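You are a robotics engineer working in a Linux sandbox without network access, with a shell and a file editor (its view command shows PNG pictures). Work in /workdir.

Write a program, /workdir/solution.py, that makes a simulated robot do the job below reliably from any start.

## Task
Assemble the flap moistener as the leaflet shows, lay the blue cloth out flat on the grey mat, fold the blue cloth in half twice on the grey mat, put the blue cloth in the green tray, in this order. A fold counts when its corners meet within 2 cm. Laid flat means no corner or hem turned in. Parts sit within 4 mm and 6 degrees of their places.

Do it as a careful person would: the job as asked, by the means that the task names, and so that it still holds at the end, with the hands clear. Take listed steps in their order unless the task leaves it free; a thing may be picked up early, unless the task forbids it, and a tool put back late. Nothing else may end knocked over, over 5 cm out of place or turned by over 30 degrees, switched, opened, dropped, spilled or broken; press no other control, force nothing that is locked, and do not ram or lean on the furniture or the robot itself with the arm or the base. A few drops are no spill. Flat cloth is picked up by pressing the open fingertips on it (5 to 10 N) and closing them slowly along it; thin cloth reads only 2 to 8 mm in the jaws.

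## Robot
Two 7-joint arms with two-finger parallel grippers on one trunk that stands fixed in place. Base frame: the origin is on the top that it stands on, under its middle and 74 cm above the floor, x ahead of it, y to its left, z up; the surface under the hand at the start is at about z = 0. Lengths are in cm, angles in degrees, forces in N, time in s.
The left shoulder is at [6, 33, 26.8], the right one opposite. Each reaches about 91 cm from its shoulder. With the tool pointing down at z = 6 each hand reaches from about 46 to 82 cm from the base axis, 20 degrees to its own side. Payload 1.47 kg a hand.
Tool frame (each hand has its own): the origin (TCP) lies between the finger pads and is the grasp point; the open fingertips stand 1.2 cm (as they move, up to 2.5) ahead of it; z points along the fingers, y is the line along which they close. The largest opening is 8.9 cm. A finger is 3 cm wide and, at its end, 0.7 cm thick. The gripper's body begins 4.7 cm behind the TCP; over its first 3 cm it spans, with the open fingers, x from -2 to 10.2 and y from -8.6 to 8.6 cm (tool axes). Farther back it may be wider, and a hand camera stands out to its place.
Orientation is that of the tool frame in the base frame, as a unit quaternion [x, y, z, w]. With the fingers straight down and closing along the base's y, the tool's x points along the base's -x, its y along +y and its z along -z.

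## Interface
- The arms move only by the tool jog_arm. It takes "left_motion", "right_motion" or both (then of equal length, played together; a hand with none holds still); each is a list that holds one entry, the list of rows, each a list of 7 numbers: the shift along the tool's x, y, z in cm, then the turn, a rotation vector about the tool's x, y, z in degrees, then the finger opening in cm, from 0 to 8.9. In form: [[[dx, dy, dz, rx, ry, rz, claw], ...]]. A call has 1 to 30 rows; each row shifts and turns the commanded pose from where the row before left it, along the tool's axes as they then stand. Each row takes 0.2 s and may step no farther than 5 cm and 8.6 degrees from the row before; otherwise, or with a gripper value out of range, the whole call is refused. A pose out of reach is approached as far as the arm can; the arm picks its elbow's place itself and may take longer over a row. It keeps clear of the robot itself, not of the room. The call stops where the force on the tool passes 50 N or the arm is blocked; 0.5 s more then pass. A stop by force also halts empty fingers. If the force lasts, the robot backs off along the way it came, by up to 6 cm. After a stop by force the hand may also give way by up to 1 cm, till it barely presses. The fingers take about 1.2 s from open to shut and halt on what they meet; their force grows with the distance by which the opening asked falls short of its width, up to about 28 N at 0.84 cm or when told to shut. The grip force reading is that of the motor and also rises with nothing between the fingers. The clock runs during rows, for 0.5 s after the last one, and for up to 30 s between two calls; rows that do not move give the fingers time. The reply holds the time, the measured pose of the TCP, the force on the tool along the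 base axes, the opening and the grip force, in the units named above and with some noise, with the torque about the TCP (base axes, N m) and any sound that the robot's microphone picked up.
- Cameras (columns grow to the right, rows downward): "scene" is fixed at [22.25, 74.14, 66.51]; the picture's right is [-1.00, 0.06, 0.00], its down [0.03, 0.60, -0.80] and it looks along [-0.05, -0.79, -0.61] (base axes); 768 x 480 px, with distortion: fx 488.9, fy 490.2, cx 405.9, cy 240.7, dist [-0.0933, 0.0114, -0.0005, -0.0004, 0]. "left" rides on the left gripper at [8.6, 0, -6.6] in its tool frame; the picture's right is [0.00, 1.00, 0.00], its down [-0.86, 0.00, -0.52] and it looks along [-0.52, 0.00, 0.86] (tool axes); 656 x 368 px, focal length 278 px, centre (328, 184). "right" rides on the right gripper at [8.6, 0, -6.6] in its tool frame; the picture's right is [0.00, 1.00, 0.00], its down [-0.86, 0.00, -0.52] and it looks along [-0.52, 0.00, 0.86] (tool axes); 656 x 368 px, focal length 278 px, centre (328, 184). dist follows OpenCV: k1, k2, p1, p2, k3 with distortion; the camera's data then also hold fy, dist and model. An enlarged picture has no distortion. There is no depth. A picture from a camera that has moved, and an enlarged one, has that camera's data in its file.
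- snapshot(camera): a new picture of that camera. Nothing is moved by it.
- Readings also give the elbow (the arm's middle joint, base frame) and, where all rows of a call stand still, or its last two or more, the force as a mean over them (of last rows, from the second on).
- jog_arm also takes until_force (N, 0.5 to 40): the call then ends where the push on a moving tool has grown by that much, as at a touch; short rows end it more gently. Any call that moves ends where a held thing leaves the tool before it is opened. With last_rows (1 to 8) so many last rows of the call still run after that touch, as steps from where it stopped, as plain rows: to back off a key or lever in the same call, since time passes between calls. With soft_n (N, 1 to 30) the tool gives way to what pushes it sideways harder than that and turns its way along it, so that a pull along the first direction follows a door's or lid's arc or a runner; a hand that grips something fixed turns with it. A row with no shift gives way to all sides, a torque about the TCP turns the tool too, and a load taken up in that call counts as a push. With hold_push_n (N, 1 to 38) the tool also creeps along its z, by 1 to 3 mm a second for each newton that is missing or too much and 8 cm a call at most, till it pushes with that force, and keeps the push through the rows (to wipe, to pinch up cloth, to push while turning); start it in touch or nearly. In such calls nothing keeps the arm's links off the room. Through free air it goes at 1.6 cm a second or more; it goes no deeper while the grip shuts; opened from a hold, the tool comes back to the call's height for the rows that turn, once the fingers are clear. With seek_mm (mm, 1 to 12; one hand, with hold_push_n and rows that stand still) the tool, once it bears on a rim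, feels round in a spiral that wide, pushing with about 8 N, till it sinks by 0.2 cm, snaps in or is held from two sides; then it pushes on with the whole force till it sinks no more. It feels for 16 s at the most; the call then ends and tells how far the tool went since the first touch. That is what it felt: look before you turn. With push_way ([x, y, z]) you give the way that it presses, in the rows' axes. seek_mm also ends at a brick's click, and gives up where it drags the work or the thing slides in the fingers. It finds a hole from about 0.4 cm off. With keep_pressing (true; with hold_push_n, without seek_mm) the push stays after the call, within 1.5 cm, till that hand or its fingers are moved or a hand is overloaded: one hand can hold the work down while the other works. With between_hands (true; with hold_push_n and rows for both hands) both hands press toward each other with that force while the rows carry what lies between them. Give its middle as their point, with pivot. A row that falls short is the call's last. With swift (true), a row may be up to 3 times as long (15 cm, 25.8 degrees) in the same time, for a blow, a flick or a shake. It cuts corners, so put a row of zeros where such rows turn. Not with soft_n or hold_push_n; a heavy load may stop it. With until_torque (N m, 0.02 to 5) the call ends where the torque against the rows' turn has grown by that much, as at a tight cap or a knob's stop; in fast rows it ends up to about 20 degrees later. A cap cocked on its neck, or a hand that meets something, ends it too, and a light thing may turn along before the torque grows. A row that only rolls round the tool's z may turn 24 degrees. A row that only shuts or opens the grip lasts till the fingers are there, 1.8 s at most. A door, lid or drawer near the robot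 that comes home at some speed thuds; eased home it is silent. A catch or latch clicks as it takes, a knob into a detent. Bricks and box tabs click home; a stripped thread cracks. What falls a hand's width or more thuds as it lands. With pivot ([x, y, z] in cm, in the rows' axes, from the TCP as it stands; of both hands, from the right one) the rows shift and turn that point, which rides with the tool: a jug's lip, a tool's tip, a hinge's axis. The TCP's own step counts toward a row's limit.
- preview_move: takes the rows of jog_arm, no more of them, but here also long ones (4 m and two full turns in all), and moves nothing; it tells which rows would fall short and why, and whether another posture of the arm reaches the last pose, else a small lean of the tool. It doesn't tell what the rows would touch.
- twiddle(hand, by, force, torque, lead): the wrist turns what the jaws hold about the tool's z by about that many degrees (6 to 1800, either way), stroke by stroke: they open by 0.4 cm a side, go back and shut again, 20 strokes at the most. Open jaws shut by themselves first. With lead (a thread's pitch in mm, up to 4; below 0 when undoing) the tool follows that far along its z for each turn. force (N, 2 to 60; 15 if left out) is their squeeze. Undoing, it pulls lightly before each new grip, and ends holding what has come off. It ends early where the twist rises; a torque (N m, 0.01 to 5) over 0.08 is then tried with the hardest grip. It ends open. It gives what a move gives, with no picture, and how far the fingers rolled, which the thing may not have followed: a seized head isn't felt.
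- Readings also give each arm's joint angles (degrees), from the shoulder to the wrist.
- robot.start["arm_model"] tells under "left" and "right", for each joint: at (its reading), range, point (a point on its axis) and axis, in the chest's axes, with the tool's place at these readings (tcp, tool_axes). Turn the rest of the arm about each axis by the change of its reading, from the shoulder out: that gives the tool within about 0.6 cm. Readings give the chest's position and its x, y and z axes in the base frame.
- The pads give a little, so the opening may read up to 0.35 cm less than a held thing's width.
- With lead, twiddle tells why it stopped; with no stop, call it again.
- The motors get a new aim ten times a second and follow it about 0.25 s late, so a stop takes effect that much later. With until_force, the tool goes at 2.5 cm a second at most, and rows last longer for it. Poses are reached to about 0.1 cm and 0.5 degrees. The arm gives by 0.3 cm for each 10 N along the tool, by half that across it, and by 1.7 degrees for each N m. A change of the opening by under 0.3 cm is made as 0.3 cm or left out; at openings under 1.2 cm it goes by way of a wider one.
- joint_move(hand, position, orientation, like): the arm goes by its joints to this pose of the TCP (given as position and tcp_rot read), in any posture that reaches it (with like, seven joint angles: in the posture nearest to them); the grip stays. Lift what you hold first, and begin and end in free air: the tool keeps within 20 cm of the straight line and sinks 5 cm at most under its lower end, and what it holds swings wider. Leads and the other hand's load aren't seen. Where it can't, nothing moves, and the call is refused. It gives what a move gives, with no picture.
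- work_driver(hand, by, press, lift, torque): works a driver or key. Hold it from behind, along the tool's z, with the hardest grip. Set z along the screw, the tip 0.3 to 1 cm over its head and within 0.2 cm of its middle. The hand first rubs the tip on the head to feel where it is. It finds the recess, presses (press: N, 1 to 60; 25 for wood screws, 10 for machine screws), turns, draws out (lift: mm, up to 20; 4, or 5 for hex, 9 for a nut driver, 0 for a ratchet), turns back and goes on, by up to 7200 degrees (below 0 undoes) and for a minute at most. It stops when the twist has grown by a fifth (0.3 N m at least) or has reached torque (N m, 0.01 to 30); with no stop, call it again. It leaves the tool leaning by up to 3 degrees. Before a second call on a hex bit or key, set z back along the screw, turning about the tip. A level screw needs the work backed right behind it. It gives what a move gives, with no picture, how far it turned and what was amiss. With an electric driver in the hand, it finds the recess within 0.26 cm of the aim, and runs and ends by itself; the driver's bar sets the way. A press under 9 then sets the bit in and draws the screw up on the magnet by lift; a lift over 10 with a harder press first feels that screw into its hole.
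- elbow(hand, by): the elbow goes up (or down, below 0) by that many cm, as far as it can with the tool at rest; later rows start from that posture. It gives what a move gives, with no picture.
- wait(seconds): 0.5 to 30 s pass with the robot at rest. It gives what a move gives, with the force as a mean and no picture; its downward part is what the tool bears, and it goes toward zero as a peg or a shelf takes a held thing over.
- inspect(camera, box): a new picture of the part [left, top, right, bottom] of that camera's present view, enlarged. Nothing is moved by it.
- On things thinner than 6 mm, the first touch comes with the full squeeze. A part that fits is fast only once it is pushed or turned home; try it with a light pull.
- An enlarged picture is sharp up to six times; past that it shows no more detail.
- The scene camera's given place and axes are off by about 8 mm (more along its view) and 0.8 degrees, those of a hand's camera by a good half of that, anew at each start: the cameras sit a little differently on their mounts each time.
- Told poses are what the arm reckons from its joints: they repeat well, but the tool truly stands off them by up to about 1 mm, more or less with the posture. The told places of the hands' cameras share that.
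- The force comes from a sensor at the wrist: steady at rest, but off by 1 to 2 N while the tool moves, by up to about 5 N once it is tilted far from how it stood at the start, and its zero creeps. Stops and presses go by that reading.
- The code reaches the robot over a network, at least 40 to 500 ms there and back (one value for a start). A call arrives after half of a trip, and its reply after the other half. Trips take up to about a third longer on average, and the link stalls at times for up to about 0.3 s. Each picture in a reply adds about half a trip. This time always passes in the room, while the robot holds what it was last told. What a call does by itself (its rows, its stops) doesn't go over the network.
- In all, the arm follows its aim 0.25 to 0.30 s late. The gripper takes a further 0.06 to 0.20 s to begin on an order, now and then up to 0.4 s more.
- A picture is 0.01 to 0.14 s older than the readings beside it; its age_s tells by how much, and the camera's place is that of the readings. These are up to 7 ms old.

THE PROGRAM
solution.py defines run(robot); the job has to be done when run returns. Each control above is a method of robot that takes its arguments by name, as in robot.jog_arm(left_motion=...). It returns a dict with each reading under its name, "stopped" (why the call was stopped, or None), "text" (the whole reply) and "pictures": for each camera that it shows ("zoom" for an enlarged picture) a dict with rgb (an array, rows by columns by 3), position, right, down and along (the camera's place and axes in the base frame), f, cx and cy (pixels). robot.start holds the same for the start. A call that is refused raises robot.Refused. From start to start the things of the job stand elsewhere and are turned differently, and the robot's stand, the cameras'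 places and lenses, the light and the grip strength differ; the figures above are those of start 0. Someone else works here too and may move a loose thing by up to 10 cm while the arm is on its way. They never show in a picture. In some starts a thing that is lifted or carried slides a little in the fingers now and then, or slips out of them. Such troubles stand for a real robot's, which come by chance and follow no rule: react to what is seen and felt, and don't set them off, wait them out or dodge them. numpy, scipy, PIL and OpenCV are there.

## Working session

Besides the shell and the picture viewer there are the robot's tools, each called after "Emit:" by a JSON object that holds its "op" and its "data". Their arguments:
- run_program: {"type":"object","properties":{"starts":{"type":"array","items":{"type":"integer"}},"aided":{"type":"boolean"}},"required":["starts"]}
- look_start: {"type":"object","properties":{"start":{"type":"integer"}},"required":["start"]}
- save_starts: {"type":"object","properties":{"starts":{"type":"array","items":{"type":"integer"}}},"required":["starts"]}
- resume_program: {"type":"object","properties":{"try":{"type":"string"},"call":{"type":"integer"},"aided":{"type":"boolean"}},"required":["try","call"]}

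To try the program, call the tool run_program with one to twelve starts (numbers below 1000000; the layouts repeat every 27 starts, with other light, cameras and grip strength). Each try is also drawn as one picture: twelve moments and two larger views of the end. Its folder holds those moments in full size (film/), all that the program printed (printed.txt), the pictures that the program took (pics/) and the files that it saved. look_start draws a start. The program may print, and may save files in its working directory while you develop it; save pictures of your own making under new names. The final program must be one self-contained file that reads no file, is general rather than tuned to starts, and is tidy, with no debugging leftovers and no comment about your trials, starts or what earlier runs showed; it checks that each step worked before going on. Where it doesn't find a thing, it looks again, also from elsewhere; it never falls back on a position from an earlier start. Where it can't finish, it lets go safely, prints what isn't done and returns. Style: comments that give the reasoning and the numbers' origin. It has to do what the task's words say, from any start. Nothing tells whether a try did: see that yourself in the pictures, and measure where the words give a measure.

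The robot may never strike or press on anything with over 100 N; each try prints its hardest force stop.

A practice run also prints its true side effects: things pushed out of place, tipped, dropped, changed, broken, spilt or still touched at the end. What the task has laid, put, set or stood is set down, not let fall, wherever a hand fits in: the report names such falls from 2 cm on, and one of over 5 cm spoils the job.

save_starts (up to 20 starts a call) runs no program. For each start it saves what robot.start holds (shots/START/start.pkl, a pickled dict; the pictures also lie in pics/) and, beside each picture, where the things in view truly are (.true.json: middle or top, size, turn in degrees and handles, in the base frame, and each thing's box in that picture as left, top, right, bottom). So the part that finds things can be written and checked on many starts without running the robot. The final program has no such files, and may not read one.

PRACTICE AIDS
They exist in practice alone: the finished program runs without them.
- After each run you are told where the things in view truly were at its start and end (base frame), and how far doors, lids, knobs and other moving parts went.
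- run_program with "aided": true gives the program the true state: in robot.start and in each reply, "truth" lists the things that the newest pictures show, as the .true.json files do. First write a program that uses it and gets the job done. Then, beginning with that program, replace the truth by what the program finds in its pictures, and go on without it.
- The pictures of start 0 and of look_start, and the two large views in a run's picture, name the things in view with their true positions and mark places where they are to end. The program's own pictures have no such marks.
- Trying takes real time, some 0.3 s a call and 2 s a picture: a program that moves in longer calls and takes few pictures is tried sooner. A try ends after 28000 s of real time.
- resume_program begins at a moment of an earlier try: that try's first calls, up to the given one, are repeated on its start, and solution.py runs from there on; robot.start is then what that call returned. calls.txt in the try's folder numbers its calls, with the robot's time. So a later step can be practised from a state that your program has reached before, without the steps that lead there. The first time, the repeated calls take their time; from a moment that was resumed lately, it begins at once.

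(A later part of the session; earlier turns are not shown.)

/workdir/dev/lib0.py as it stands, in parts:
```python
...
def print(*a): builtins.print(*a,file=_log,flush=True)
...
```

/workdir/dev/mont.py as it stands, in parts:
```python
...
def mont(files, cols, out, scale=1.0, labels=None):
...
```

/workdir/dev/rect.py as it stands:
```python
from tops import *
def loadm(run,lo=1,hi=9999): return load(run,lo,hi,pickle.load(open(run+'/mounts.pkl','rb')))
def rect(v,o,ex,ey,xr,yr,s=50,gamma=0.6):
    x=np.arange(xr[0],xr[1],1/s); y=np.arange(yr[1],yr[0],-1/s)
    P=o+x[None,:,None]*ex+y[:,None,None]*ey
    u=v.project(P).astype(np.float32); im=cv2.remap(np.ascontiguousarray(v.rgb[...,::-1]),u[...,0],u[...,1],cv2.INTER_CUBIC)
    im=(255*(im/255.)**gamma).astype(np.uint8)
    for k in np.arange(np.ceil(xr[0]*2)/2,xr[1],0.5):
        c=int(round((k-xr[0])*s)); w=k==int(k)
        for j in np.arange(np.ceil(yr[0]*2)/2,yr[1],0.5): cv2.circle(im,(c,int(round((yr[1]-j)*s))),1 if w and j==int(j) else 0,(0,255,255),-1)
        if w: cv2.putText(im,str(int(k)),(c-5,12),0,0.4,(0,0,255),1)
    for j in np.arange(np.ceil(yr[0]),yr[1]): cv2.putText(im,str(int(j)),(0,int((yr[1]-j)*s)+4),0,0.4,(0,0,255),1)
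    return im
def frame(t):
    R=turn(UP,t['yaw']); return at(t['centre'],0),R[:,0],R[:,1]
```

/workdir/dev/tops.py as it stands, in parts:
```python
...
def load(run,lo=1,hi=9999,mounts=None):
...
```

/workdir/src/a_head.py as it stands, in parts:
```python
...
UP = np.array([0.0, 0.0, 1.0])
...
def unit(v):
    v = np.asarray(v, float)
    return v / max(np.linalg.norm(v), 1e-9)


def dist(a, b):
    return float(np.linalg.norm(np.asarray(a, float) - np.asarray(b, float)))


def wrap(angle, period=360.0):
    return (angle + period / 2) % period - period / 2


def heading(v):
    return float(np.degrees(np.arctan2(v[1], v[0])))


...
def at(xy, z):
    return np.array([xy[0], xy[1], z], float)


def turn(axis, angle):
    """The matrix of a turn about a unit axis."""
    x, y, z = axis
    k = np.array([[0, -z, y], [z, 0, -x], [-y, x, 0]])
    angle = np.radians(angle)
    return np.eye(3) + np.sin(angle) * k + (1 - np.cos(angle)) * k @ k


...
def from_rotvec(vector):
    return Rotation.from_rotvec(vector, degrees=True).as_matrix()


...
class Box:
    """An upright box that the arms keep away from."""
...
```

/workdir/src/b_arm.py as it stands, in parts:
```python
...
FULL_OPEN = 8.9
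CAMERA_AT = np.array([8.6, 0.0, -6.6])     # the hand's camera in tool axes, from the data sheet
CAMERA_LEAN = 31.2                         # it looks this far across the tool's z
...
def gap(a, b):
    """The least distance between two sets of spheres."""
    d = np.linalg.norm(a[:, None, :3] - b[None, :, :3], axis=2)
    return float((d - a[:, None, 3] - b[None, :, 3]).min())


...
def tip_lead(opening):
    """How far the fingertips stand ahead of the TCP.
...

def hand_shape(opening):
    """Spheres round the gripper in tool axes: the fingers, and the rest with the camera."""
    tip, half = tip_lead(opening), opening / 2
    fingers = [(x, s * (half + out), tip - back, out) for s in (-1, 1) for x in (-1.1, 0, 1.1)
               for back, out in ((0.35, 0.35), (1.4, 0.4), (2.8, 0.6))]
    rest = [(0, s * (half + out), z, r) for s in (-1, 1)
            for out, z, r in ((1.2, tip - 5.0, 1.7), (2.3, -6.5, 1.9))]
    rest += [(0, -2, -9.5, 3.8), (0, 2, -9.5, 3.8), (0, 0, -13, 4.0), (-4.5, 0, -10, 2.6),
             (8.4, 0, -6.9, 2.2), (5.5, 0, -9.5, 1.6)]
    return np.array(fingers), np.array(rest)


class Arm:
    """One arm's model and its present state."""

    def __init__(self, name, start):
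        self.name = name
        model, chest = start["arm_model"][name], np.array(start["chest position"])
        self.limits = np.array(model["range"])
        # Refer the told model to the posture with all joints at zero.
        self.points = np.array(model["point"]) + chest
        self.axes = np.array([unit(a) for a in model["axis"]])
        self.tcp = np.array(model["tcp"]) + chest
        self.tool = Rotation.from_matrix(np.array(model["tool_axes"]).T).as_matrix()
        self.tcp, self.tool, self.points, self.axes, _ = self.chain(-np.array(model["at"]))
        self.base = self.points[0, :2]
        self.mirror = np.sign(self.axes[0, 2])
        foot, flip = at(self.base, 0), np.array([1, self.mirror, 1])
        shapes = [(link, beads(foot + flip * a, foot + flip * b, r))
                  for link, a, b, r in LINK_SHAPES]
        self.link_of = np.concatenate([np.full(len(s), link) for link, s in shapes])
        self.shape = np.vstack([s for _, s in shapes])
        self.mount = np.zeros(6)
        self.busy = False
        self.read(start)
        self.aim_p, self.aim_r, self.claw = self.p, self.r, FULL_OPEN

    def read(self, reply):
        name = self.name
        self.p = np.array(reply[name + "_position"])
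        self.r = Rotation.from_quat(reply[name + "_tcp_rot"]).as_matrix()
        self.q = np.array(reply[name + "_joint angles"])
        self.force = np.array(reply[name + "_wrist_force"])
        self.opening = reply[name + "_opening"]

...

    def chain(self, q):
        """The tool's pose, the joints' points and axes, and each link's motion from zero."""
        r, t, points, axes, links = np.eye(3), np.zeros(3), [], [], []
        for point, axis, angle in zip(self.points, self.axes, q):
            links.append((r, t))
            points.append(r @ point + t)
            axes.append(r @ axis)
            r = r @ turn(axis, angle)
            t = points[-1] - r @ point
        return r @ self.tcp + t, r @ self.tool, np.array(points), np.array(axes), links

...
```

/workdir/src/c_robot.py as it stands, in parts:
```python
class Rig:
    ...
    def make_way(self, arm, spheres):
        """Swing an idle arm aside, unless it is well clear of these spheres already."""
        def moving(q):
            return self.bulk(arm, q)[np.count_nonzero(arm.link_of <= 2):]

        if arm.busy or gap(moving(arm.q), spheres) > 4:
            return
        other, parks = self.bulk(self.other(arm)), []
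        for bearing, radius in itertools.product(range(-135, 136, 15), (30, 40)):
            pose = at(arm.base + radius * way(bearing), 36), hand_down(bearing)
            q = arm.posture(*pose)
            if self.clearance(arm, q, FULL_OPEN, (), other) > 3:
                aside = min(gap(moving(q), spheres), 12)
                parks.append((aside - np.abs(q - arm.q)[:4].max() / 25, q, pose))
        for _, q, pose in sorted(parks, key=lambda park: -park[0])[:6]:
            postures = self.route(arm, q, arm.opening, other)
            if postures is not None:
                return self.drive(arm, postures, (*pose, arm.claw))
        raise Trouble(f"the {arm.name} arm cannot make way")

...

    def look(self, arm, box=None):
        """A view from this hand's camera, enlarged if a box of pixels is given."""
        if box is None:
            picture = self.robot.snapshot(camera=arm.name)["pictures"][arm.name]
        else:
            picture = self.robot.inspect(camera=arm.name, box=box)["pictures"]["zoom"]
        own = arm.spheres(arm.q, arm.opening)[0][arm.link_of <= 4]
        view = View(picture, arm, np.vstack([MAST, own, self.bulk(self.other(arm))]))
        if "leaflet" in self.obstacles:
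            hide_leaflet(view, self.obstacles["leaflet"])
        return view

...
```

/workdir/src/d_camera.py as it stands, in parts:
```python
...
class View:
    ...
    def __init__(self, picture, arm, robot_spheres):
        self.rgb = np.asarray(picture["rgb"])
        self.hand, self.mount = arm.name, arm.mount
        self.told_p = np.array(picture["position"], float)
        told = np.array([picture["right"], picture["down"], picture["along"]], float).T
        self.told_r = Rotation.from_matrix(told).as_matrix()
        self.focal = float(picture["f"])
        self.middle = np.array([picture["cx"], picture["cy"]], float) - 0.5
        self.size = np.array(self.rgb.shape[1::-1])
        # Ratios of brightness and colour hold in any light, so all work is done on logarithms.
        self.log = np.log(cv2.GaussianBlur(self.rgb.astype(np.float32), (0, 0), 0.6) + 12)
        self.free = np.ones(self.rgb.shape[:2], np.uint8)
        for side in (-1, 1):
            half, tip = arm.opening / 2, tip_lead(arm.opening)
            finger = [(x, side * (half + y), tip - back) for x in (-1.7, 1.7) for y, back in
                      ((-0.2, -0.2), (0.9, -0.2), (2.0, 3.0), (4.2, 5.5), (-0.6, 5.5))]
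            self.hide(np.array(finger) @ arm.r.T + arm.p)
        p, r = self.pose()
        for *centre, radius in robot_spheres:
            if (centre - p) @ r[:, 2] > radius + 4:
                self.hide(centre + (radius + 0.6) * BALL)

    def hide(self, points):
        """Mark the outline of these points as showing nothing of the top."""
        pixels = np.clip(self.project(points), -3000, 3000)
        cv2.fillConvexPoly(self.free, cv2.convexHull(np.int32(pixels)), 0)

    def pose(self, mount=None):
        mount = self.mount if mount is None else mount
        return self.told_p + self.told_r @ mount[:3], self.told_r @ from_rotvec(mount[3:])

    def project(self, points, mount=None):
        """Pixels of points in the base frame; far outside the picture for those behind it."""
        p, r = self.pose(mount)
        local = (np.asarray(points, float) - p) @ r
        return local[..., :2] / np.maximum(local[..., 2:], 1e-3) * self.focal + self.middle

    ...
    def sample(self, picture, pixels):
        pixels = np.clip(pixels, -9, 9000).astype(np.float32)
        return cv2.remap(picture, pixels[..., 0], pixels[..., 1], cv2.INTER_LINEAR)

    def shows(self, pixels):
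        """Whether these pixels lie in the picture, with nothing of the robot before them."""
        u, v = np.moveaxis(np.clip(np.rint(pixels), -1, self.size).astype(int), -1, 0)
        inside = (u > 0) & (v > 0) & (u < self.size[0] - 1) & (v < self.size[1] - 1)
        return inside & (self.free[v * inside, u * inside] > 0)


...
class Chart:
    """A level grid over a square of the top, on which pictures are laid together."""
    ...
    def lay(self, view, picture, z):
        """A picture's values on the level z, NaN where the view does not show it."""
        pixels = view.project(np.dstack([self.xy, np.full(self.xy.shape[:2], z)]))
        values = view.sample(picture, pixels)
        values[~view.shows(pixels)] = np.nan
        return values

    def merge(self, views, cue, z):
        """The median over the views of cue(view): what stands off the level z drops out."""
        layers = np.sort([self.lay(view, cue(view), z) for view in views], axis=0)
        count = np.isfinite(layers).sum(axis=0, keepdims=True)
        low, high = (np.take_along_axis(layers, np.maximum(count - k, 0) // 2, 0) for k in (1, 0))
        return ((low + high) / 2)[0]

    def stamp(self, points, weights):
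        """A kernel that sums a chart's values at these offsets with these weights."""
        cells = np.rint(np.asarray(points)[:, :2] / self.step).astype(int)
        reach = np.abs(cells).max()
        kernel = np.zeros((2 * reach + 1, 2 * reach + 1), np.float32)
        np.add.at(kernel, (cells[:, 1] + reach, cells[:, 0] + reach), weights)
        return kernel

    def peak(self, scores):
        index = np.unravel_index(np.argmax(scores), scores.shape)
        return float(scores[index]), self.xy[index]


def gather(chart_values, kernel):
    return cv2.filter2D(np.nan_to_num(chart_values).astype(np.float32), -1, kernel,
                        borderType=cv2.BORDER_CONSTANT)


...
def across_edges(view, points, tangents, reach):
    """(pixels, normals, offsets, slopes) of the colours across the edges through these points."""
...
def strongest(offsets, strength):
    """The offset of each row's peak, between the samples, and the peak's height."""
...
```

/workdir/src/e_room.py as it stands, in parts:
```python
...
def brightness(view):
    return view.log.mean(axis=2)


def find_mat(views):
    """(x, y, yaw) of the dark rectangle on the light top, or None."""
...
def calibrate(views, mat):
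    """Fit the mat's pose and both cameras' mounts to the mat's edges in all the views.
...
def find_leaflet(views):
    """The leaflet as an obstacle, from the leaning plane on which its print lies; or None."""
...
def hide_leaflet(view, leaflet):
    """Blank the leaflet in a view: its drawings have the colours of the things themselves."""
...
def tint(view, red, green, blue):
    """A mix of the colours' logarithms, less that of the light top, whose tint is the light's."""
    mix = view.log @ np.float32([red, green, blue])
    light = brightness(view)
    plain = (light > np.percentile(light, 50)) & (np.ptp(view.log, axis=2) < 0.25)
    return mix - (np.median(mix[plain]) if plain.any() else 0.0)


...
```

View /workdir/view/a.png

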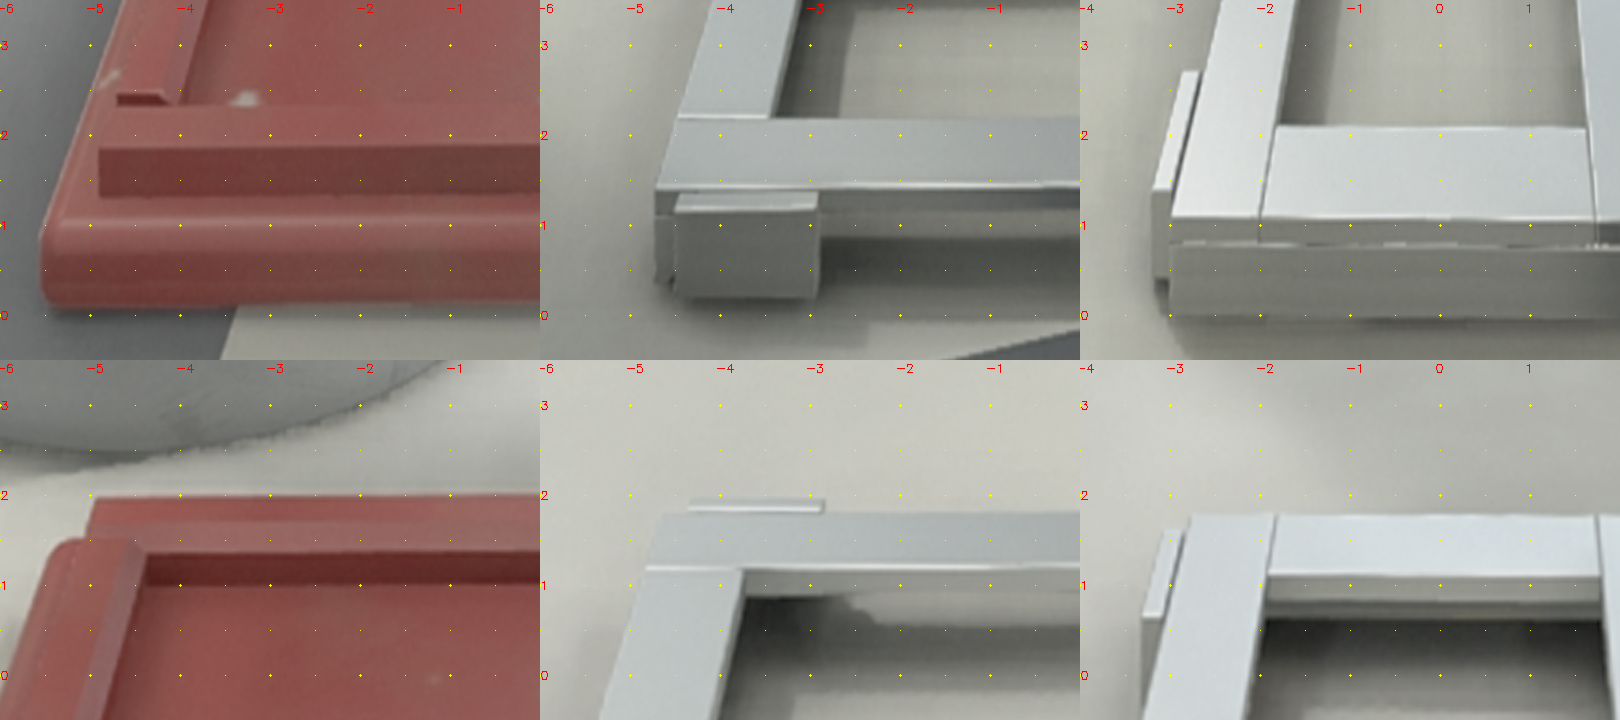

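```bash
cd /workdir; python3 - <<'EOF'
import pickle,numpy as np
from scipy.spatial.transform import Rotation as Ro
for s in (0,1,5,9,17,25):
    st=pickle.load(open(f'shots/{s}/start.pkl','rb'))
    for h in ('left','right'):
        p=st['pictures'][h]; R=Ro.from_quat(st[h+'_tcp_rot']).as_matrix()
        print(s,h,p['rgb'].shape,round(p['f'],1),p['cx'],p['cy'],np.round(R.T@(np.array(p['position'])-st[h+'_position']),2),np.round(R.T@p['along'],3),[k for k in p if k not in ('rgb','f','cx','cy','position','right','down','along')])
EOF
python3 - <<'EOF'
import re
s=open('/workdir/src/b_arm.py').read()
a=s.index('def hand_shape'); b=s.index('class Arm:')
s=s[:a]+'''def hand_shape(opening):
    """Spheres round the gripper in tool axes: the fingers, and the rest with the camera.

    Measured with the other hand's camera: a pad is 4 cm long, a backing doubles its thickness
    from 0.9 cm behind the tip on, and then the links bow outward.
    """
    tip, half = tip_lead(opening), opening / 2
    fingers = [(x, s * (half + 0.36), tip - back, 0.38) for s in (-1, 1)
               for x in (-1.15, 0, 1.15) for back in (0.38, 2.0, 3.6)]
    fingers += [(0, s * (half + 0.7), tip - back, 0.75) for s in (-1, 1) for back in (1.5, 3.0)]
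    rest = [(0, s * y, z, r) for s in (-1, 1) for y, z, r in (
        (half + 1.0, tip - 5.0, 1.1), (half + 2.7, tip - 6.2, 1.0),
        (4.1 + 0.38 * opening, -4.4 - 0.28 * opening, 1.2), (3, -6.9, 2.4), (2, -9.5, 3.8))]
    rest += [(0, 0, -6.9, 2.4), (0, 0, -13, 4.0), (-4.5, 0, -10, 2.6), (8.4, 0, -6.9, 2.2),
             (5.5, 0, -9.5, 1.6)]
    return np.array(fingers), np.array(rest)


def finger_outlines(opening):
    """The corners of the pads, backings and links of both fingers, in tool axes."""
    tip, half = tip_lead(opening), opening / 2
    pieces = ((1.6, ((-0.1, -0.1), (0.85, -0.1), (-0.1, 4.2), (0.85, 4.2))),
              (0.95, ((0.5, 0.8), (1.55, 0.8), (0.5, 4.2), (1.55, 4.2))),
              (1.6, ((0.1, 3.9), (2.0, 3.9), (4.8, 6.3), (-1.0, 6.3))))
    return [np.array([(x, side * (half + out), tip - back) for x in (-width, width)
                      for out, back in profile]) for side in (-1, 1) for width, profile in pieces]


'''+s[b:]
s=s.replace('''        self.aim_p, self.aim_r, self.claw = self.p, self.r, FULL_OPEN
''','''        self.aim_p, self.aim_r, self.claw = self.p, self.r, FULL_OPEN
        picture = start["pictures"][name]
        self.focal, self.frame = picture["f"], np.array(np.shape(picture["rgb"])[1::-1])
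''')
s=s.replace('''    def chain(self, q):''','''    def frame_round(self, points):
        """The box of the camera's picture, in its own proportions, that holds these points."""
        local = ((points - self.p) @ self.r - CAMERA_AT) @ turn((0, 1, 0), -CAMERA_LEAN)
        pixels = np.c_[local[:, 1], -local[:, 0]] / local[:, 2:] * self.focal + self.frame / 2
        low, high = np.clip(pixels.min(axis=0) - 12, 0, None), pixels.max(axis=0) + 12
        size = self.frame * np.clip(((high - low) / self.frame).max(), 0.4, 1)
        corner = np.clip((low + high - size) / 2, 0, self.frame - size)
        return [int(v) for v in (*corner, *(corner + size))]

    def chain(self, q):''')
open('/workdir/src/b_arm.py','w').write(s)
s=open('/workdir/src/d_camera.py').read()
a=s.index('        for side in (-1, 1):\n            half'); b=s.index('        p, r = self.pose()\n        for *centre')
s=s[:a]+'''        for piece in finger_outlines(arm.opening):
            self.hide(piece @ arm.r.T + arm.p)
'''+s[b:]
open('/workdir/src/d_camera.py','w').write(s)
s=open('/workdir/src/c_robot.py').read()
s=s.replace('''    def look(self, arm, box=None):
        """A view from this hand's camera, enlarged if a box of pixels is given."""
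        if box is None:
            picture = self.robot.snapshot(camera=arm.name)["pictures"][arm.name]
        else:
''','''    def look(self, arm, points=None):
        """A view from this hand's camera; enlarged to these points, if any are given."""
        if points is None:
            picture = self.robot.snapshot(camera=arm.name)["pictures"][arm.name]
        else:
            box = arm.frame_round(points)
''')
s=s.replace("gap(moving(arm.q), spheres) > 4:","gap(moving(arm.q), spheres) > 8:")
open('/workdir/src/c_robot.py','w').write(s)
EOF
cat > src/h_parts.py <<'EOF'
# ---------------------------------------------------------------------------------------------
# The moistener's parts, and seeing them
# ---------------------------------------------------------------------------------------------
# All measures were taken from enlarged pictures. A part's own frame has its origin under the
# middle and x along the length. Edges are rows (point, tangent); solids are rows of planes.

EDGE_STEP = 0.25


def block(x, y, z):
    """A box between these bounds, as planes (outward normal, offset)."""
    bounds = np.sort([x, y, z], axis=1)
    return np.c_[np.r_[-np.eye(3), np.eye(3)], np.r_[-bounds[:, 0], bounds[:, 1]]]


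def circle(axis, centre, radius):
    """Points and tangents round the x axis (0) or the z axis (2)."""
    angles = np.linspace(0, 2 * np.pi, int(2 * np.pi * radius / EDGE_STEP), endpoint=False)
    out = np.roll(np.c_[0 * angles, np.cos(angles), np.sin(angles)], axis, axis=1)
    return np.c_[np.add(centre, radius * out), np.cross(np.eye(3)[axis], out)]


def drum(axis, centre, radius, length):
    """A cylinder as planes."""
    rim = circle(axis, (0, 0, 0), 1.0)[:, :3]
    normals = np.r_[rim, np.eye(3)[[axis]], -np.eye(3)[[axis]]]
    return np.c_[normals, normals @ centre + np.r_[np.full(len(rim), radius), [length / 2] * 2]]


def stroke(a, b):
    """Points and tangents from a to b."""
    count = max(int(dist(a, b) / EDGE_STEP), 1)
    shares = (np.arange(count)[:, None] + 0.5) / count
    return np.c_[a + shares * np.subtract(b, a), np.tile(unit(np.subtract(b, a)), (count, 1))]


def mirrored(*strokes):
    """These strokes (a, b) in all four quarters of a part."""
    return np.vstack([stroke(np.multiply(a, signs), np.multiply(b, signs)) for a, b in strokes
                      for signs in itertools.product((1, -1), (1, -1), (1,))])


def border(x, y, z, notch=0.0):
    """The edges of a level rectangle with these half sides, less a notch in either end."""
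    return mirrored(((0, y, z), (x - 0.1, y, z)), ((x, notch, z), (x, y - 0.1, z)))


def frame_of(outer, inner, z):
    """The four bars of a frame with these outer and inner half sides, as solids."""
    return [block(*xy, z) for s in (-1, 1) for xy in (
        ((-outer[0], outer[0]), (s * inner[1], s * outer[1])),
        ((s * inner[0], s * outer[0]), (-outer[1], outer[1])))]


def hidden(solids, points, eye):
    """Which of these points lie behind one of the solids, as seen from the eye."""
    behind = np.zeros(len(points), bool)
    for planes in solids:
        outside = points @ planes[:, :3].T - planes[:, 3] + 0.04
        slope = (eye - points) @ planes[:, :3].T
        crossing = -outside / np.where(np.abs(slope) < 1e-9, 1e-9, slope)
        enter = np.where(slope < 0, crossing, 0).max(axis=1).clip(0)
        behind |= enter < np.where(slope >= 0, crossing, 1).min(axis=1)
    return behind


def redness(view):
    return np.minimum(tint(view, 1, -1, 0), 0.6 - tint(view, 0, 1, -1)) / 0.35


def navy(view):
    return tint(view, -1, 0, 1) / 0.4


def orange(view):
    return np.minimum(tint(view, 1, -1, 0) / 0.3, tint(view, 0, 1, -1) / 0.45)


def neutral(view):
    return 1.5 - np.maximum(np.abs(tint(view, 1, -1, 0)), np.abs(tint(view, 0, 1, -1))) / 0.16


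def pale(view):
    light = brightness(view)
    return np.minimum(neutral(view), (light - np.percentile(light, 70)) / 0.35 + 1.4)


class Part:
    """What a part looks like, and where it is: `p` and `r` are its origin and axes."""

    rest = 0.0           # the height of its origin where it lies ready
    round = False

    def __init__(self):
        self.p, self.r = None, np.eye(3)

    @property
    def yaw(self):
        return heading(self.r[:2, 0])

    def put(self, xy, yaw, z=None):
        self.p, self.r = at(xy, self.rest if z is None else z), turn(UP, yaw)

    def box(self):
        return Box(self.p, self.yaw, *self.size[:2], self.p[2] + self.size[2])

    def corners(self, margin=0.0):
        signs = np.array(list(itertools.product((-1, 1), repeat=3)))
        return (signs * (np.divide(self.size, 2) + margin) + UP * self.size[2] / 2) @ self.r.T + self.p

    def contour(self, eye):
        """The edges that may show from this point of its own frame."""
        return self.edges

    def hides(self, points, eye):
        return hidden(self.solids, (points - self.p) @ self.r, (eye - self.p) @ self.r)


class Foot(Part):
    name, size, colour = "foot", (11.2, 8.0, 1.6), staticmethod(redness)
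    solids = [block((-5.53, 5.53), (-3.93, 3.93), (0.05, 1.0)),
              *frame_of((5.0, 3.6), (4.5, 3.1), (1, 1.6)),
              *frame_of((5.0, 3.6), (4.28, 2.88), (1, 1.38))]
    edges = np.vstack([border(5.55, 3.95, 0.05), border(5.55, 3.95, 0.95), border(5.0, 3.6, 1.6),
                       border(5.0, 3.6, 1.0), border(4.5, 3.1, 1.6), border(4.28, 2.88, 1.38),
                       border(4.28, 2.88, 1.0)])
    outline = border(5.5, 3.9, 0.9)
    face = np.vstack([border(4.8, 3.3, 1.6), border(3, 2, 1)])


class Well(Part):
    name, size, colour = "well", (8.4, 5.6, 5.2), staticmethod(navy)
    solids = [block((-4.2, 4.2), (-2.8, 2.8), (0, 0.45)),
              *frame_of((4.2, 2.8), (3.6, 2.3), (0, 5.2))]
    edges = np.vstack([border(4.2, 2.8, 5.2, 0.75), border(3.6, 2.3, 5.2, 0.75),
                       border(4.2, 2.8, 0), mirrored(((4.2, 2.8, 0.2), (4.2, 2.8, 5.0)),
                                                     ((4.2, 0.45, 3.9), (4.2, 0.45, 4.9)))])
    outline = border(4.2, 2.8, 5.2)
    face = border(3.8, 2.45, 5.2, 0.8)


class Wick(Part):
    name, size, colour, round = "wick", (4.0, 4.0, 1.7), staticmethod(orange), True
    solids = [drum(2, (0, 0, 0.85), 2.0, 1.7)]
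    edges = np.vstack([circle(2, (0, 0, 0), 2.0), circle(2, (0, 0, 1.7), 2.0)])
    outline = circle(2, (0, 0, 1.7), 2.0)
    face = np.vstack([circle(2, (0, 0, 1.7), 1.5), circle(2, (0, 0, 1.7), 0.7)])


class Roller(Part):
    name, size, colour = "roller", (8.8, 3.8, 3.8), staticmethod(pale)
    rest = 0.3           # on its chock
    solids = [drum(0, (0, 0, 1.9), 1.9, 7.0), drum(0, (0, 0, 1.9), 0.4, 8.8)]
    edges = np.vstack([circle(0, (s * x, 0, 1.9), radius) for s in (-1, 1)
                       for x, radius in ((3.47, 1.87), (4.37, 0.38))])
    outline = border(3.6, 2.0, 2.0)
    face = np.vstack([border(3.0, 1.3, 2.0), border(2.5, 0.5, 2.0)])

    def contour(self, eye):
        """Its ends, and the lines where the sight grazes the drum and the stubs."""
        toward, lines = (eye - UP * 1.9) * (0, 1, 1), [self.edges]
        for radius, first, last in ((1.9, -3.3, 3.3), (0.4, 3.6, 4.3), (0.4, -4.3, -3.6)):
            graze = np.degrees(np.arccos(radius / np.linalg.norm(toward)))
            for angle in (graze, -graze):
                _, y, z = turn((1, 0, 0), angle) @ unit(toward) * radius + UP * 1.9
                lines.append(stroke((first, y, z), (last, y, z)))
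        return np.vstack(lines)


class Collar(Part):
    name, size, colour = "collar", (9.8, 6.3, 1.1), staticmethod(neutral)
    solids = [*frame_of((4.9, 2.85), (3.75, 1.85), (0.8, 1.1)),
              *(block((s * 4.6, s * 4.9), (-2.85, 2.85), (0, 0.8)) for s in (-1, 1)),
              *(block((s * 3.05, s * 4.6), (t * 2.9, t * 3.15), (0.1, 1.05))
                for s in (-1, 1) for t in (-1, 1))]
    edges = np.vstack([border(4.9, 2.85, 1.1), border(3.75, 1.85, 1.1), border(3.75, 1.85, 0.8),
                       mirrored(((0, 2.85, 0.8), (3.0, 2.85, 0.8)), ((4.9, 0, 0), (4.9, 2.8, 0)),
                                ((3.1, 3.15, 1.05), (4.6, 3.15, 1.05)),
                                ((3.1, 3.15, 0.1), (4.6, 3.15, 0.1)))])
    outline = np.vstack([border(4.9, 2.9, 1.0), border(3.7, 1.8, 1.0)])
    face = border(4.3, 2.35, 1.1)


def grain(picture, faint):
    """The edges' directions as (cos, sin) of twice the normal's angle, 1 long where distinct."""
    gx, gy = (cv2.Sobel(picture, cv2.CV_32F, *order, scale=1 / 8) for order in ((1, 0), (0, 1)))
    both = np.dstack([(gx * gx - gy * gy).sum(axis=2), 2 * (gx * gy).sum(axis=2)])
    return both / (np.linalg.norm(both, axis=2, keepdims=True) + 3 * faint ** 2)


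def doubled(tangents):
    """What grain() gives on edges that run along these level or picture directions."""
    x, y = tangents[..., 0], tangents[..., 1]
    return np.stack([y * y - x * x, -2 * x * y], axis=-1) / (x * x + y * y + 1e-12)[..., None]


def search(views, part, centre, reach):
    """Likely places of a part within reach of a point, best first: (score, xy, yaw).

    The score joins the part's colour with its outline, of which the weaker pair of sides counts.
    """
    chart, z = Chart(centre, reach + 7, 0.3), part.rest + part.outline[0, 2]
    layers = np.array([grain(chart.lay(view, view.log, z), 0.04) for view in views])
    edges = np.nansum(layers, axis=0) / np.maximum(np.isfinite(layers).sum(axis=0), 1)
    edges = cv2.GaussianBlur(np.float32(edges), (0, 0), 0.7)
    colour = np.clip(chart.merge(views, part.colour, z), 0, 1)
    lengthwise = np.abs(part.outline[:, 3]) > 0.7
    groups = [part.outline[(lengthwise == side) & (np.sign(part.outline[:, int(side)]) == sign)]
              for side in (False, True) for sign in (-1, 1)]
    best, yaws = np.zeros(chart.xy.shape[:2]), np.zeros(chart.xy.shape[:2])
    for yaw in range(0, 180, 180 if part.round else 6):
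        r, sides = turn(UP, yaw), []
        for group in groups:
            weights = doubled(group[:, 3:] @ r.T) / len(group)
            sides.append(sum(gather(edges[..., k], chart.stamp(group[:, :3] @ r.T, weights[:, k]))
                             for k in (0, 1)))
        inside = gather(colour, chart.stamp(part.face[:, :3] @ r.T, 1 / len(part.face)))
        score = np.prod(np.clip(sides, 0.02, 1), axis=0) ** 0.25 * inside ** 2
        yaws[score > best] = yaw
        best = np.maximum(best, score)
    best[np.linalg.norm(chart.xy - centre[:2], axis=2) > reach] = 0
    places = []
    for _ in range(4):
        score, xy = chart.peak(best)
        places.append((score, xy, yaws.flat[np.argmax(best)]))
        best[np.linalg.norm(chart.xy - xy, axis=2) < 3] = 0
    return places


def seen_edges(view, part, p, r, screens):
    """The points and tangents, in its own frame, of the edges that a part shows in a pose."""
    eye = view.pose()[0]
    edges = part.contour((eye - p) @ r)
    shown = ~hidden(part.solids, edges[:, :3], (eye - p) @ r)
    for screen in screens:
        shown &= ~screen.hides(edges[:, :3] @ r.T + p, eye)
    return edges[shown, :3], edges[shown, 3:]


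def fit_part(view, part, spans, spreads, axes=np.eye(3), screens=()):
    """Move a part's pose to where its edges lie in a view; returns the share of them found.

    Shifts along and turns about `axes` are searched over +-`spans`, then refined; `spreads`
    tell how far each of these six is likely to be off. `screens` are parts that may hide it.
    """
    middle, r0 = part.p + part.r[:, 2] * part.size[2] / 2, part.r
    scale = view.focal / dist(middle, view.pose()[0])        # pixels to a centimetre

    def posed(change):
        r = from_rotvec(axes @ change[3:]) @ r0
        return middle + axes @ change[:3] - r[:, 2] * part.size[2] / 2, r

    field = grain(cv2.GaussianBlur(view.log, (0, 0), 0.03 * scale), 0.4 / scale)
    field *= view.free[..., None]
    change = np.zeros(6)
    for spans, step in ((np.array(spans), 0.2), (np.sign(spans) * np.repeat([0.25, 3], 3), 0.07)):
        soft, best = cv2.GaussianBlur(field, (0, 0), step * scale / 2), (-9, change)
        marks = [np.arange(-(span // size), span // size + 1) * size
                 for span, size in zip(spans, np.repeat([step, step * 14], 3))]
        shifts = np.array(list(itertools.product(*marks[:3])))
        for swing in itertools.product(*marks[3:]):
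            p, r = posed(change + np.r_[0, 0, 0, swing])
            points, tangents = seen_edges(view, part, p, r, screens)
            points = points @ r.T + p
            along = view.project(points + 0.05 * tangents @ r.T) - view.project(points)
            values = view.sample(soft, view.project(points + (shifts @ axes.T)[:, None]))
            scores = (values * doubled(along)).sum(axis=2).mean(axis=1)
            if scores.max() > best[0]:
                best = (scores.max(), change + np.r_[shifts[np.argmax(scores)], swing])
        change = best[1]
    for reach in (0.12, 0.08, 0.06):
        p, r = posed(change)
        points, tangents = seen_edges(view, part, p, r, screens)
        pixels, across, offsets, slopes = across_edges(
            view, points @ r.T + p, tangents @ r.T, max(round(reach * scale), 2))
        shift, height = strongest(offsets, np.linalg.norm(slopes, axis=2))
        shown = view.shows(pixels)
        weight = np.clip(height / 0.15, 0, 1) * shown
        found = pixels + shift[:, None] * across

        def misses(change):
            p, r = posed(change)
            off = ((view.project(points @ r.T + p) - found) * across).sum(axis=1) / scale
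            return np.r_[weight * off / 0.025, change / spreads]

        change = optimize.least_squares(
            misses, change, loss=lambda z: soft_loss(z, len(points))).x
    part.p, part.r = posed(change)
    near = np.abs(misses(change)[:len(points)]) < 1.6 * weight
    return float(np.sum(near & (weight > 0.4)) / max(shown.sum(), len(points) / 4, 20))


def soft_loss(squares, count):
    """Cauchy's loss and its derivatives for the first `count` misses, squares for the rest."""
    soft = np.arange(len(squares)) < count
    slope = np.where(soft, 1 / (1 + squares), 1.0)
    return np.array([np.where(soft, np.log1p(squares), squares), slope, -slope ** 2 * soft])
EOF
cat > dev/t_parts.py <<'EOF'
from rect import *
import time
NAMES={'foot':'moistener foot','well':'blue well','wick':'felt wick','roller':'white roller','collar':'steel collar'}
def true_pose(part,T):
    t=T[NAMES[part.name]]; return np.array(t['centre'][:2]), t['yaw']+(90 if part.name=='roller' else 0)
def draw(v,part,im=None,screens=()):
    im=np.ascontiguousarray(v.rgb[...,::-1]).copy() if im is None else im
    pts,_=seen_edges(v,part,part.p,part.r,screens); u=v.project(pts@part.r.T+part.p)
    for (x,y),s in zip(u,v.shows(u)): cv2.circle(im,(int(x*8),int(y*8)),8,(0,255,0) if s else (0,0,255),-1,cv2.LINE_AA,3)
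    return im
if __name__=='__main__':
  for run in sys.argv[1:]:
    rig,vs,T=load(run,1,21); mat,_=calibrate(vs,find_mat(vs)); lf=find_leaflet(vs)
    for v in vs: hide_leaflet(v,lf)
    for P in (Foot,Well,Wick,Roller,Collar):
        part=P(); t0=time.time(); pl=search(vs,part,np.array([28.,0]),70); xy,yaw=true_pose(part,T)
        print(run[-8:],part.name,'%.1fs'%(time.time()-t0),' | '.join('%.2f d%.1f a%.0f'%(s,dist(x,xy),wrap(a-yaw,180)) for s,x,a in pl))
EOF
cd dev; python3 t_parts.py ../runs/014_start{6,8,9,20} ../runs/015_start13
```

```text
0 left (368, 656, 3) 277.5 328.0 184.0 [ 8.66 -0.02 -6.65] [-0.517 -0.001  0.856] ['age_s']
0 right (368, 656, 3) 277.5 328.0 184.0 [ 8.65  0.01 -6.6 ] [-0.517 -0.001  0.856] ['age_s']
1 left (368, 656, 3) 277.5 328.0 184.0 [ 8.64  0.05 -6.67] [-0.518 -0.     0.856] ['age_s']
1 right (368, 656, 3) 277.5 328.0 184.0 [ 8.64  0.02 -6.62] [-0.517 -0.001  0.856] ['age_s']
5 left (368, 656, 3) 277.5 328.0 184.0 [ 8.6   0.03 -6.67] [-0.517 -0.002  0.856] ['age_s']
5 right (368, 656, 3) 277.5 328.0 184.0 [ 8.62 -0.   -6.62] [-0.516 -0.002  0.857] ['age_s']
9 left (368, 656, 3) 277.5 328.0 184.0 [ 8.6   0.01 -6.67] [-0.519 -0.     0.855] ['age_s']
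9 right (368, 656, 3) 277.5 328.0 184.0 [ 8.63 -0.01 -6.6 ] [-0.519 -0.     0.855] ['age_s']
17 left (368, 656, 3) 277.5 328.0 184.0 [ 8.66  0.03 -6.66] [-0.517 -0.001  0.856] ['age_s']
17 right (368, 656, 3) 277.5 328.0 184.0 [ 8.67  0.03 -6.64] [-0.517 -0.001  0.856] ['age_s']
25 left (368, 656, 3) 277.5 328.0 184.0 [ 8.62  0.05 -6.69] [-0.517 -0.001  0.856] ['age_s']
25 right (368, 656, 3) 277.5 328.0 184.0 [ 8.62  0.02 -6.6 ] [-0.518 -0.     0.856] ['age_s']
4_start6 foot 3.4s 0.78 d0.2 a-1 | 0.05 d3.0 a-1 | 0.05 d3.2 a-1 | 0.04 d3.4 a89
4_start6 well 3.1s 0.49 d0.1 a1 | 0.17 d40.6 a-77 | 0.16 d43.9 a67 | 0.11 d36.4 a-59
4_start6 wick 1.0s 0.68 d0.1 a66 | 0.07 d72.8 a66 | 0.06 d73.6 a66 | 0.06 d89.9 a66
4_start6 roller 3.4s 0.52 d1.3 a-5 | 0.48 d20.9 a55 | 0.21 d112.9 a-5 | 0.20 d27.0 a79
4_start6 collar 3.4s 0.65 d0.2 a-2 | 0.27 d22.8 a-68 | 0.16 d95.8 a-50 | 0.15 d71.2 a-68
4_start8 foot 3.3s 0.71 d0.2 a-2 | 0.08 d3.0 a4 | 0.05 d3.1 a-2 | 0.05 d3.0 a-74
4_start8 well 3.0s 0.54 d0.3 a0 | 0.25 d55.0 a-66 | 0.16 d3.2 a-78 | 0.16 d50.1 a6
4_start8 wick 1.0s 0.78 d0.3 a33 | 0.08 d66.6 a33 | 0.06 d64.0 a33 | 0.06 d77.5 a33
4_start8 roller 3.3s 0.46 d0.9 a1 | 0.32 d12.7 a-11 | 0.18 d3.8 a31 | 0.15 d15.4 a85
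4_start8 collar 3.3s 0.77 d0.2 a0 | 0.22 d13.6 a12 | 0.21 d7.6 a-72 | 0.20 d9.7 a36
4_start9 foot 3.3s 0.79 d0.4 a-1 | 0.08 d3.4 a5 | 0.07 d2.6 a11 | 0.05 d5.7 a11
4_start9 well 3.2s 0.64 d0.1 a1 | 0.15 d40.9 a-17 | 0.11 d38.6 a13 | 0.11 d44.1 a61
4_start9 wick 1.1s 0.79 d0.1 a-74 | 0.15 d72.3 a-74 | 0.12 d70.0 a-74 | 0.09 d77.1 a-74
4_start9 roller 3.5s 0.33 d0.7 a8 | 0.17 d55.3 a-4 | 0.17 d19.0 a74 | 0.17 d4.7 a8
4_start9 collar 3.7s 0.70 d0.1 a1 | 0.22 d17.3 a85 | 0.21 d16.0 a-47 | 0.19 d19.0 a-71
_start20 foot 3.5s 0.78 d0.1 a0 | 0.09 d54.0 a-60 | 0.08 d3.2 a84 | 0.06 d54.7 a-66
_start20 well 3.1s 0.61 d0.2 a0 | 0.16 d44.8 a6 | 0.14 d49.7 a30 | 0.14 d48.4 a84
_start20 wick 1.0s 0.82 d0.1 a39 | 0.15 d63.1 a39 | 0.13 d59.6 a39 | 0.08 d64.7 a39
_start20 roller 3.3s 0.36 d0.3 a2 | 0.23 d54.0 a50 | 0.21 d45.9 a56 | 0.19 d54.2 a68
_start20 collar 3.4s 0.68 d0.2 a-2 | 0.27 d8.6 a-8 | 0.20 d2.8 a-86 | 0.19 d17.9 a-26
_start13 foot 3.4s 0.72 d0.1 a1 | 0.06 d3.0 a79 | 0.06 d3.1 a79 | 0.05 d3.1 a-23
_start13 well 3.1s 0.67 d0.1 a0 | 0.26 d41.6 a48 | 0.20 d44.6 a-12 | 0.13 d43.0 a42
_start13 wick 1.0s 0.65 d0.2 a86 | 0.13 d69.0 a86 | 0.09 d72.3 a86 | 0.07 d76.0 a86
_start13 roller 3.4s 0.39 d1.0 a-1 | 0.19 d22.9 a-73 | 0.17 d23.4 a23 | 0.16 d50.0 a89
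_start13 collar 3.4s 0.72 d0.1 a-2 | 0.22 d23.3 a70 | 0.17 d32.5 a-44 | 0.17 d30.6 a52
```

```bash
cd /workdir/dev; cat > t_fit.py <<'EOF'
from t_parts import *
rng=np.random.default_rng(0); ims=[]
for run,items in (('../runs/015_start13',((24,Foot),(27,Foot),(30,Well),(33,Well),(37,Wick),(43,Roller),(45,Roller),(47,Roller),(50,Collar),(53,Collar),(56,Collar))),('../runs/015_start8',((24,Foot),(28,Foot),(32,Well),(36,Well),(38,Wick),(41,Wick),(43,Roller),(46,Roller),(50,Collar),(55,Collar)))):
    rig,vs,T=loadm(run,22); V={v.n:v for v in vs}
    for n,P in items:
        part=P(); xy,yaw=true_pose(part,T); out=[]
        for k in range(2):
            part.put(xy+rng.uniform(-1.3,1.3,2),yaw+rng.uniform(-12,12)); t0=time.time()
            q=fit_part(V[n],part,(2,2,0,0,0,0 if part.round else 18),(9,9,.15,.5,.5,30))
            out.append('q%.2f d%s a%.1f t%.1f'%(q,np.round(part.p-at(xy,part.rest),2),wrap(part.yaw-yaw,180),np.degrees(np.arccos(part.r[2,2]))))
        if run.endswith('13') and n in (27,33,37,45,47,53): ims.append(draw(V[n],part))
        part.put(xy+(4,3),yaw+50); q=fit_part(V[n],part,(2,2,0,0,0,0 if part.round else 18),(9,9,.15,.5,.5,30))
        print(n,part.name,*out,'wrong %.2f'%q,'%.1fs'%((time.time()-t0)/2))
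mont(ims,3,'/workdir/view/a.png',0.9)
EOF
python3 t_fit.py
```

```text
24 foot q0.82 d[0.09 0.11 0.05] a-0.4 t0.6 q0.81 d[0.09 0.11 0.05] a-0.4 t0.6 wrong 0.15 0.3s
27 foot q0.74 d[0.05 0.02 0.04] a-0.5 t0.2 q0.74 d[0.05 0.02 0.04] a-0.5 t0.2 wrong 0.13 0.3s
30 well q0.93 d[-0.01  0.11  0.01] a0.2 t0.1 q0.93 d[-0.01  0.11  0.01] a0.2 t0.1 wrong 0.19 0.1s
33 well q0.98 d[ 0.01 -0.04  0.03] a-0.0 t0.2 q0.99 d[ 0.01 -0.04  0.03] a-0.0 t0.2 wrong 0.21 0.1s
37 wick q1.00 d[-0.01  0.11 -0.  ] a18.0 t0.0 q1.00 d[-0.    0.11 -0.  ] a9.7 t0.0 wrong 0.09 0.0s
43 roller q0.92 d[ 0.07 -0.05  0.07] a-0.6 t0.1 q0.91 d[ 0.07 -0.05  0.07] a-0.6 t0.1 wrong 0.18 0.1s
45 roller q0.88 d[ 0.1  -0.05 -0.  ] a-0.6 t0.1 q0.87 d[ 0.09 -0.05 -0.  ] a-0.6 t0.1 wrong 0.18 0.1s
47 roller q0.90 d[ 0.05 -0.03  0.09] a-0.6 t0.6 q0.90 d[ 0.05 -0.03  0.09] a-0.6 t0.6 wrong 0.28 0.1s
50 collar q0.91 d[-0.04  0.06  0.08] a-0.3 t0.3 q0.90 d[-0.04  0.06  0.09] a-0.3 t0.5 wrong 0.08 0.1s
53 collar q0.89 d[ 0.12 -0.07  0.07] a-0.4 t0.1 q0.90 d[ 0.12 -0.07  0.07] a-0.4 t0.1 wrong 0.14 0.1s
56 collar q0.51 d[-0.26  1.32  0.02] a-0.5 t1.6 q0.53 d[-0.26  1.31  0.02] a-0.4 t1.7 wrong 0.24 0.1s
24 foot q0.84 d[-0.01  0.03  0.08] a0.3 t0.3 q0.84 d[-0.01  0.03  0.08] a0.2 t0.3 wrong 0.06 0.2s
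28 foot q0.82 d[-0.02  0.01  0.12] a0.3 t0.2 q0.83 d[-0.02  0.02  0.12] a0.3 t0.2 wrong 0.06 0.2s
32 well q0.96 d[-0.12  0.    0.02] a-0.2 t0.1 q0.96 d[-0.12  0.    0.02] a-0.2 t0.1 wrong 0.18 0.1s
36 well q0.99 d[-0.04 -0.07  0.07] a-0.3 t0.1 q0.99 d[-0.04 -0.07  0.07] a-0.3 t0.1 wrong 0.33 0.1s
38 wick q1.00 d[-0.01  0.09 -0.  ] a-2.8 t0.0 q1.00 d[-0.01  0.09 -0.  ] a2.0 t0.0 wrong 0.10 0.0s
41 wick q0.79 d[-0.33  0.23 -0.24] a9.3 t1.1 q0.82 d[-0.31  0.22 -0.22] a-6.0 t1.0 wrong 0.05 0.0s
43 roller q0.95 d[ 0.    0.09 -0.08] a-0.3 t0.2 q0.95 d[ 0.    0.09 -0.08] a-0.3 t0.2 wrong 0.21 0.1s
46 roller q0.75 d[-0.03 -0.    0.02] a-0.2 t0.1 q0.75 d[-0.04 -0.    0.02] a-0.2 t0.1 wrong 0.22 0.1s
50 collar q0.86 d[-0.07 -0.02  0.08] a0.2 t0.4 q0.85 d[-0.07 -0.02  0.08] a0.2 t0.4 wrong 0.08 0.1s
55 collar q0.82 d[-0.09 -0.02  0.06] a0.2 t0.2 q0.82 d[-0.09 -0.02  0.06] a0.2 t0.2 wrong 0.22 0.1s
```

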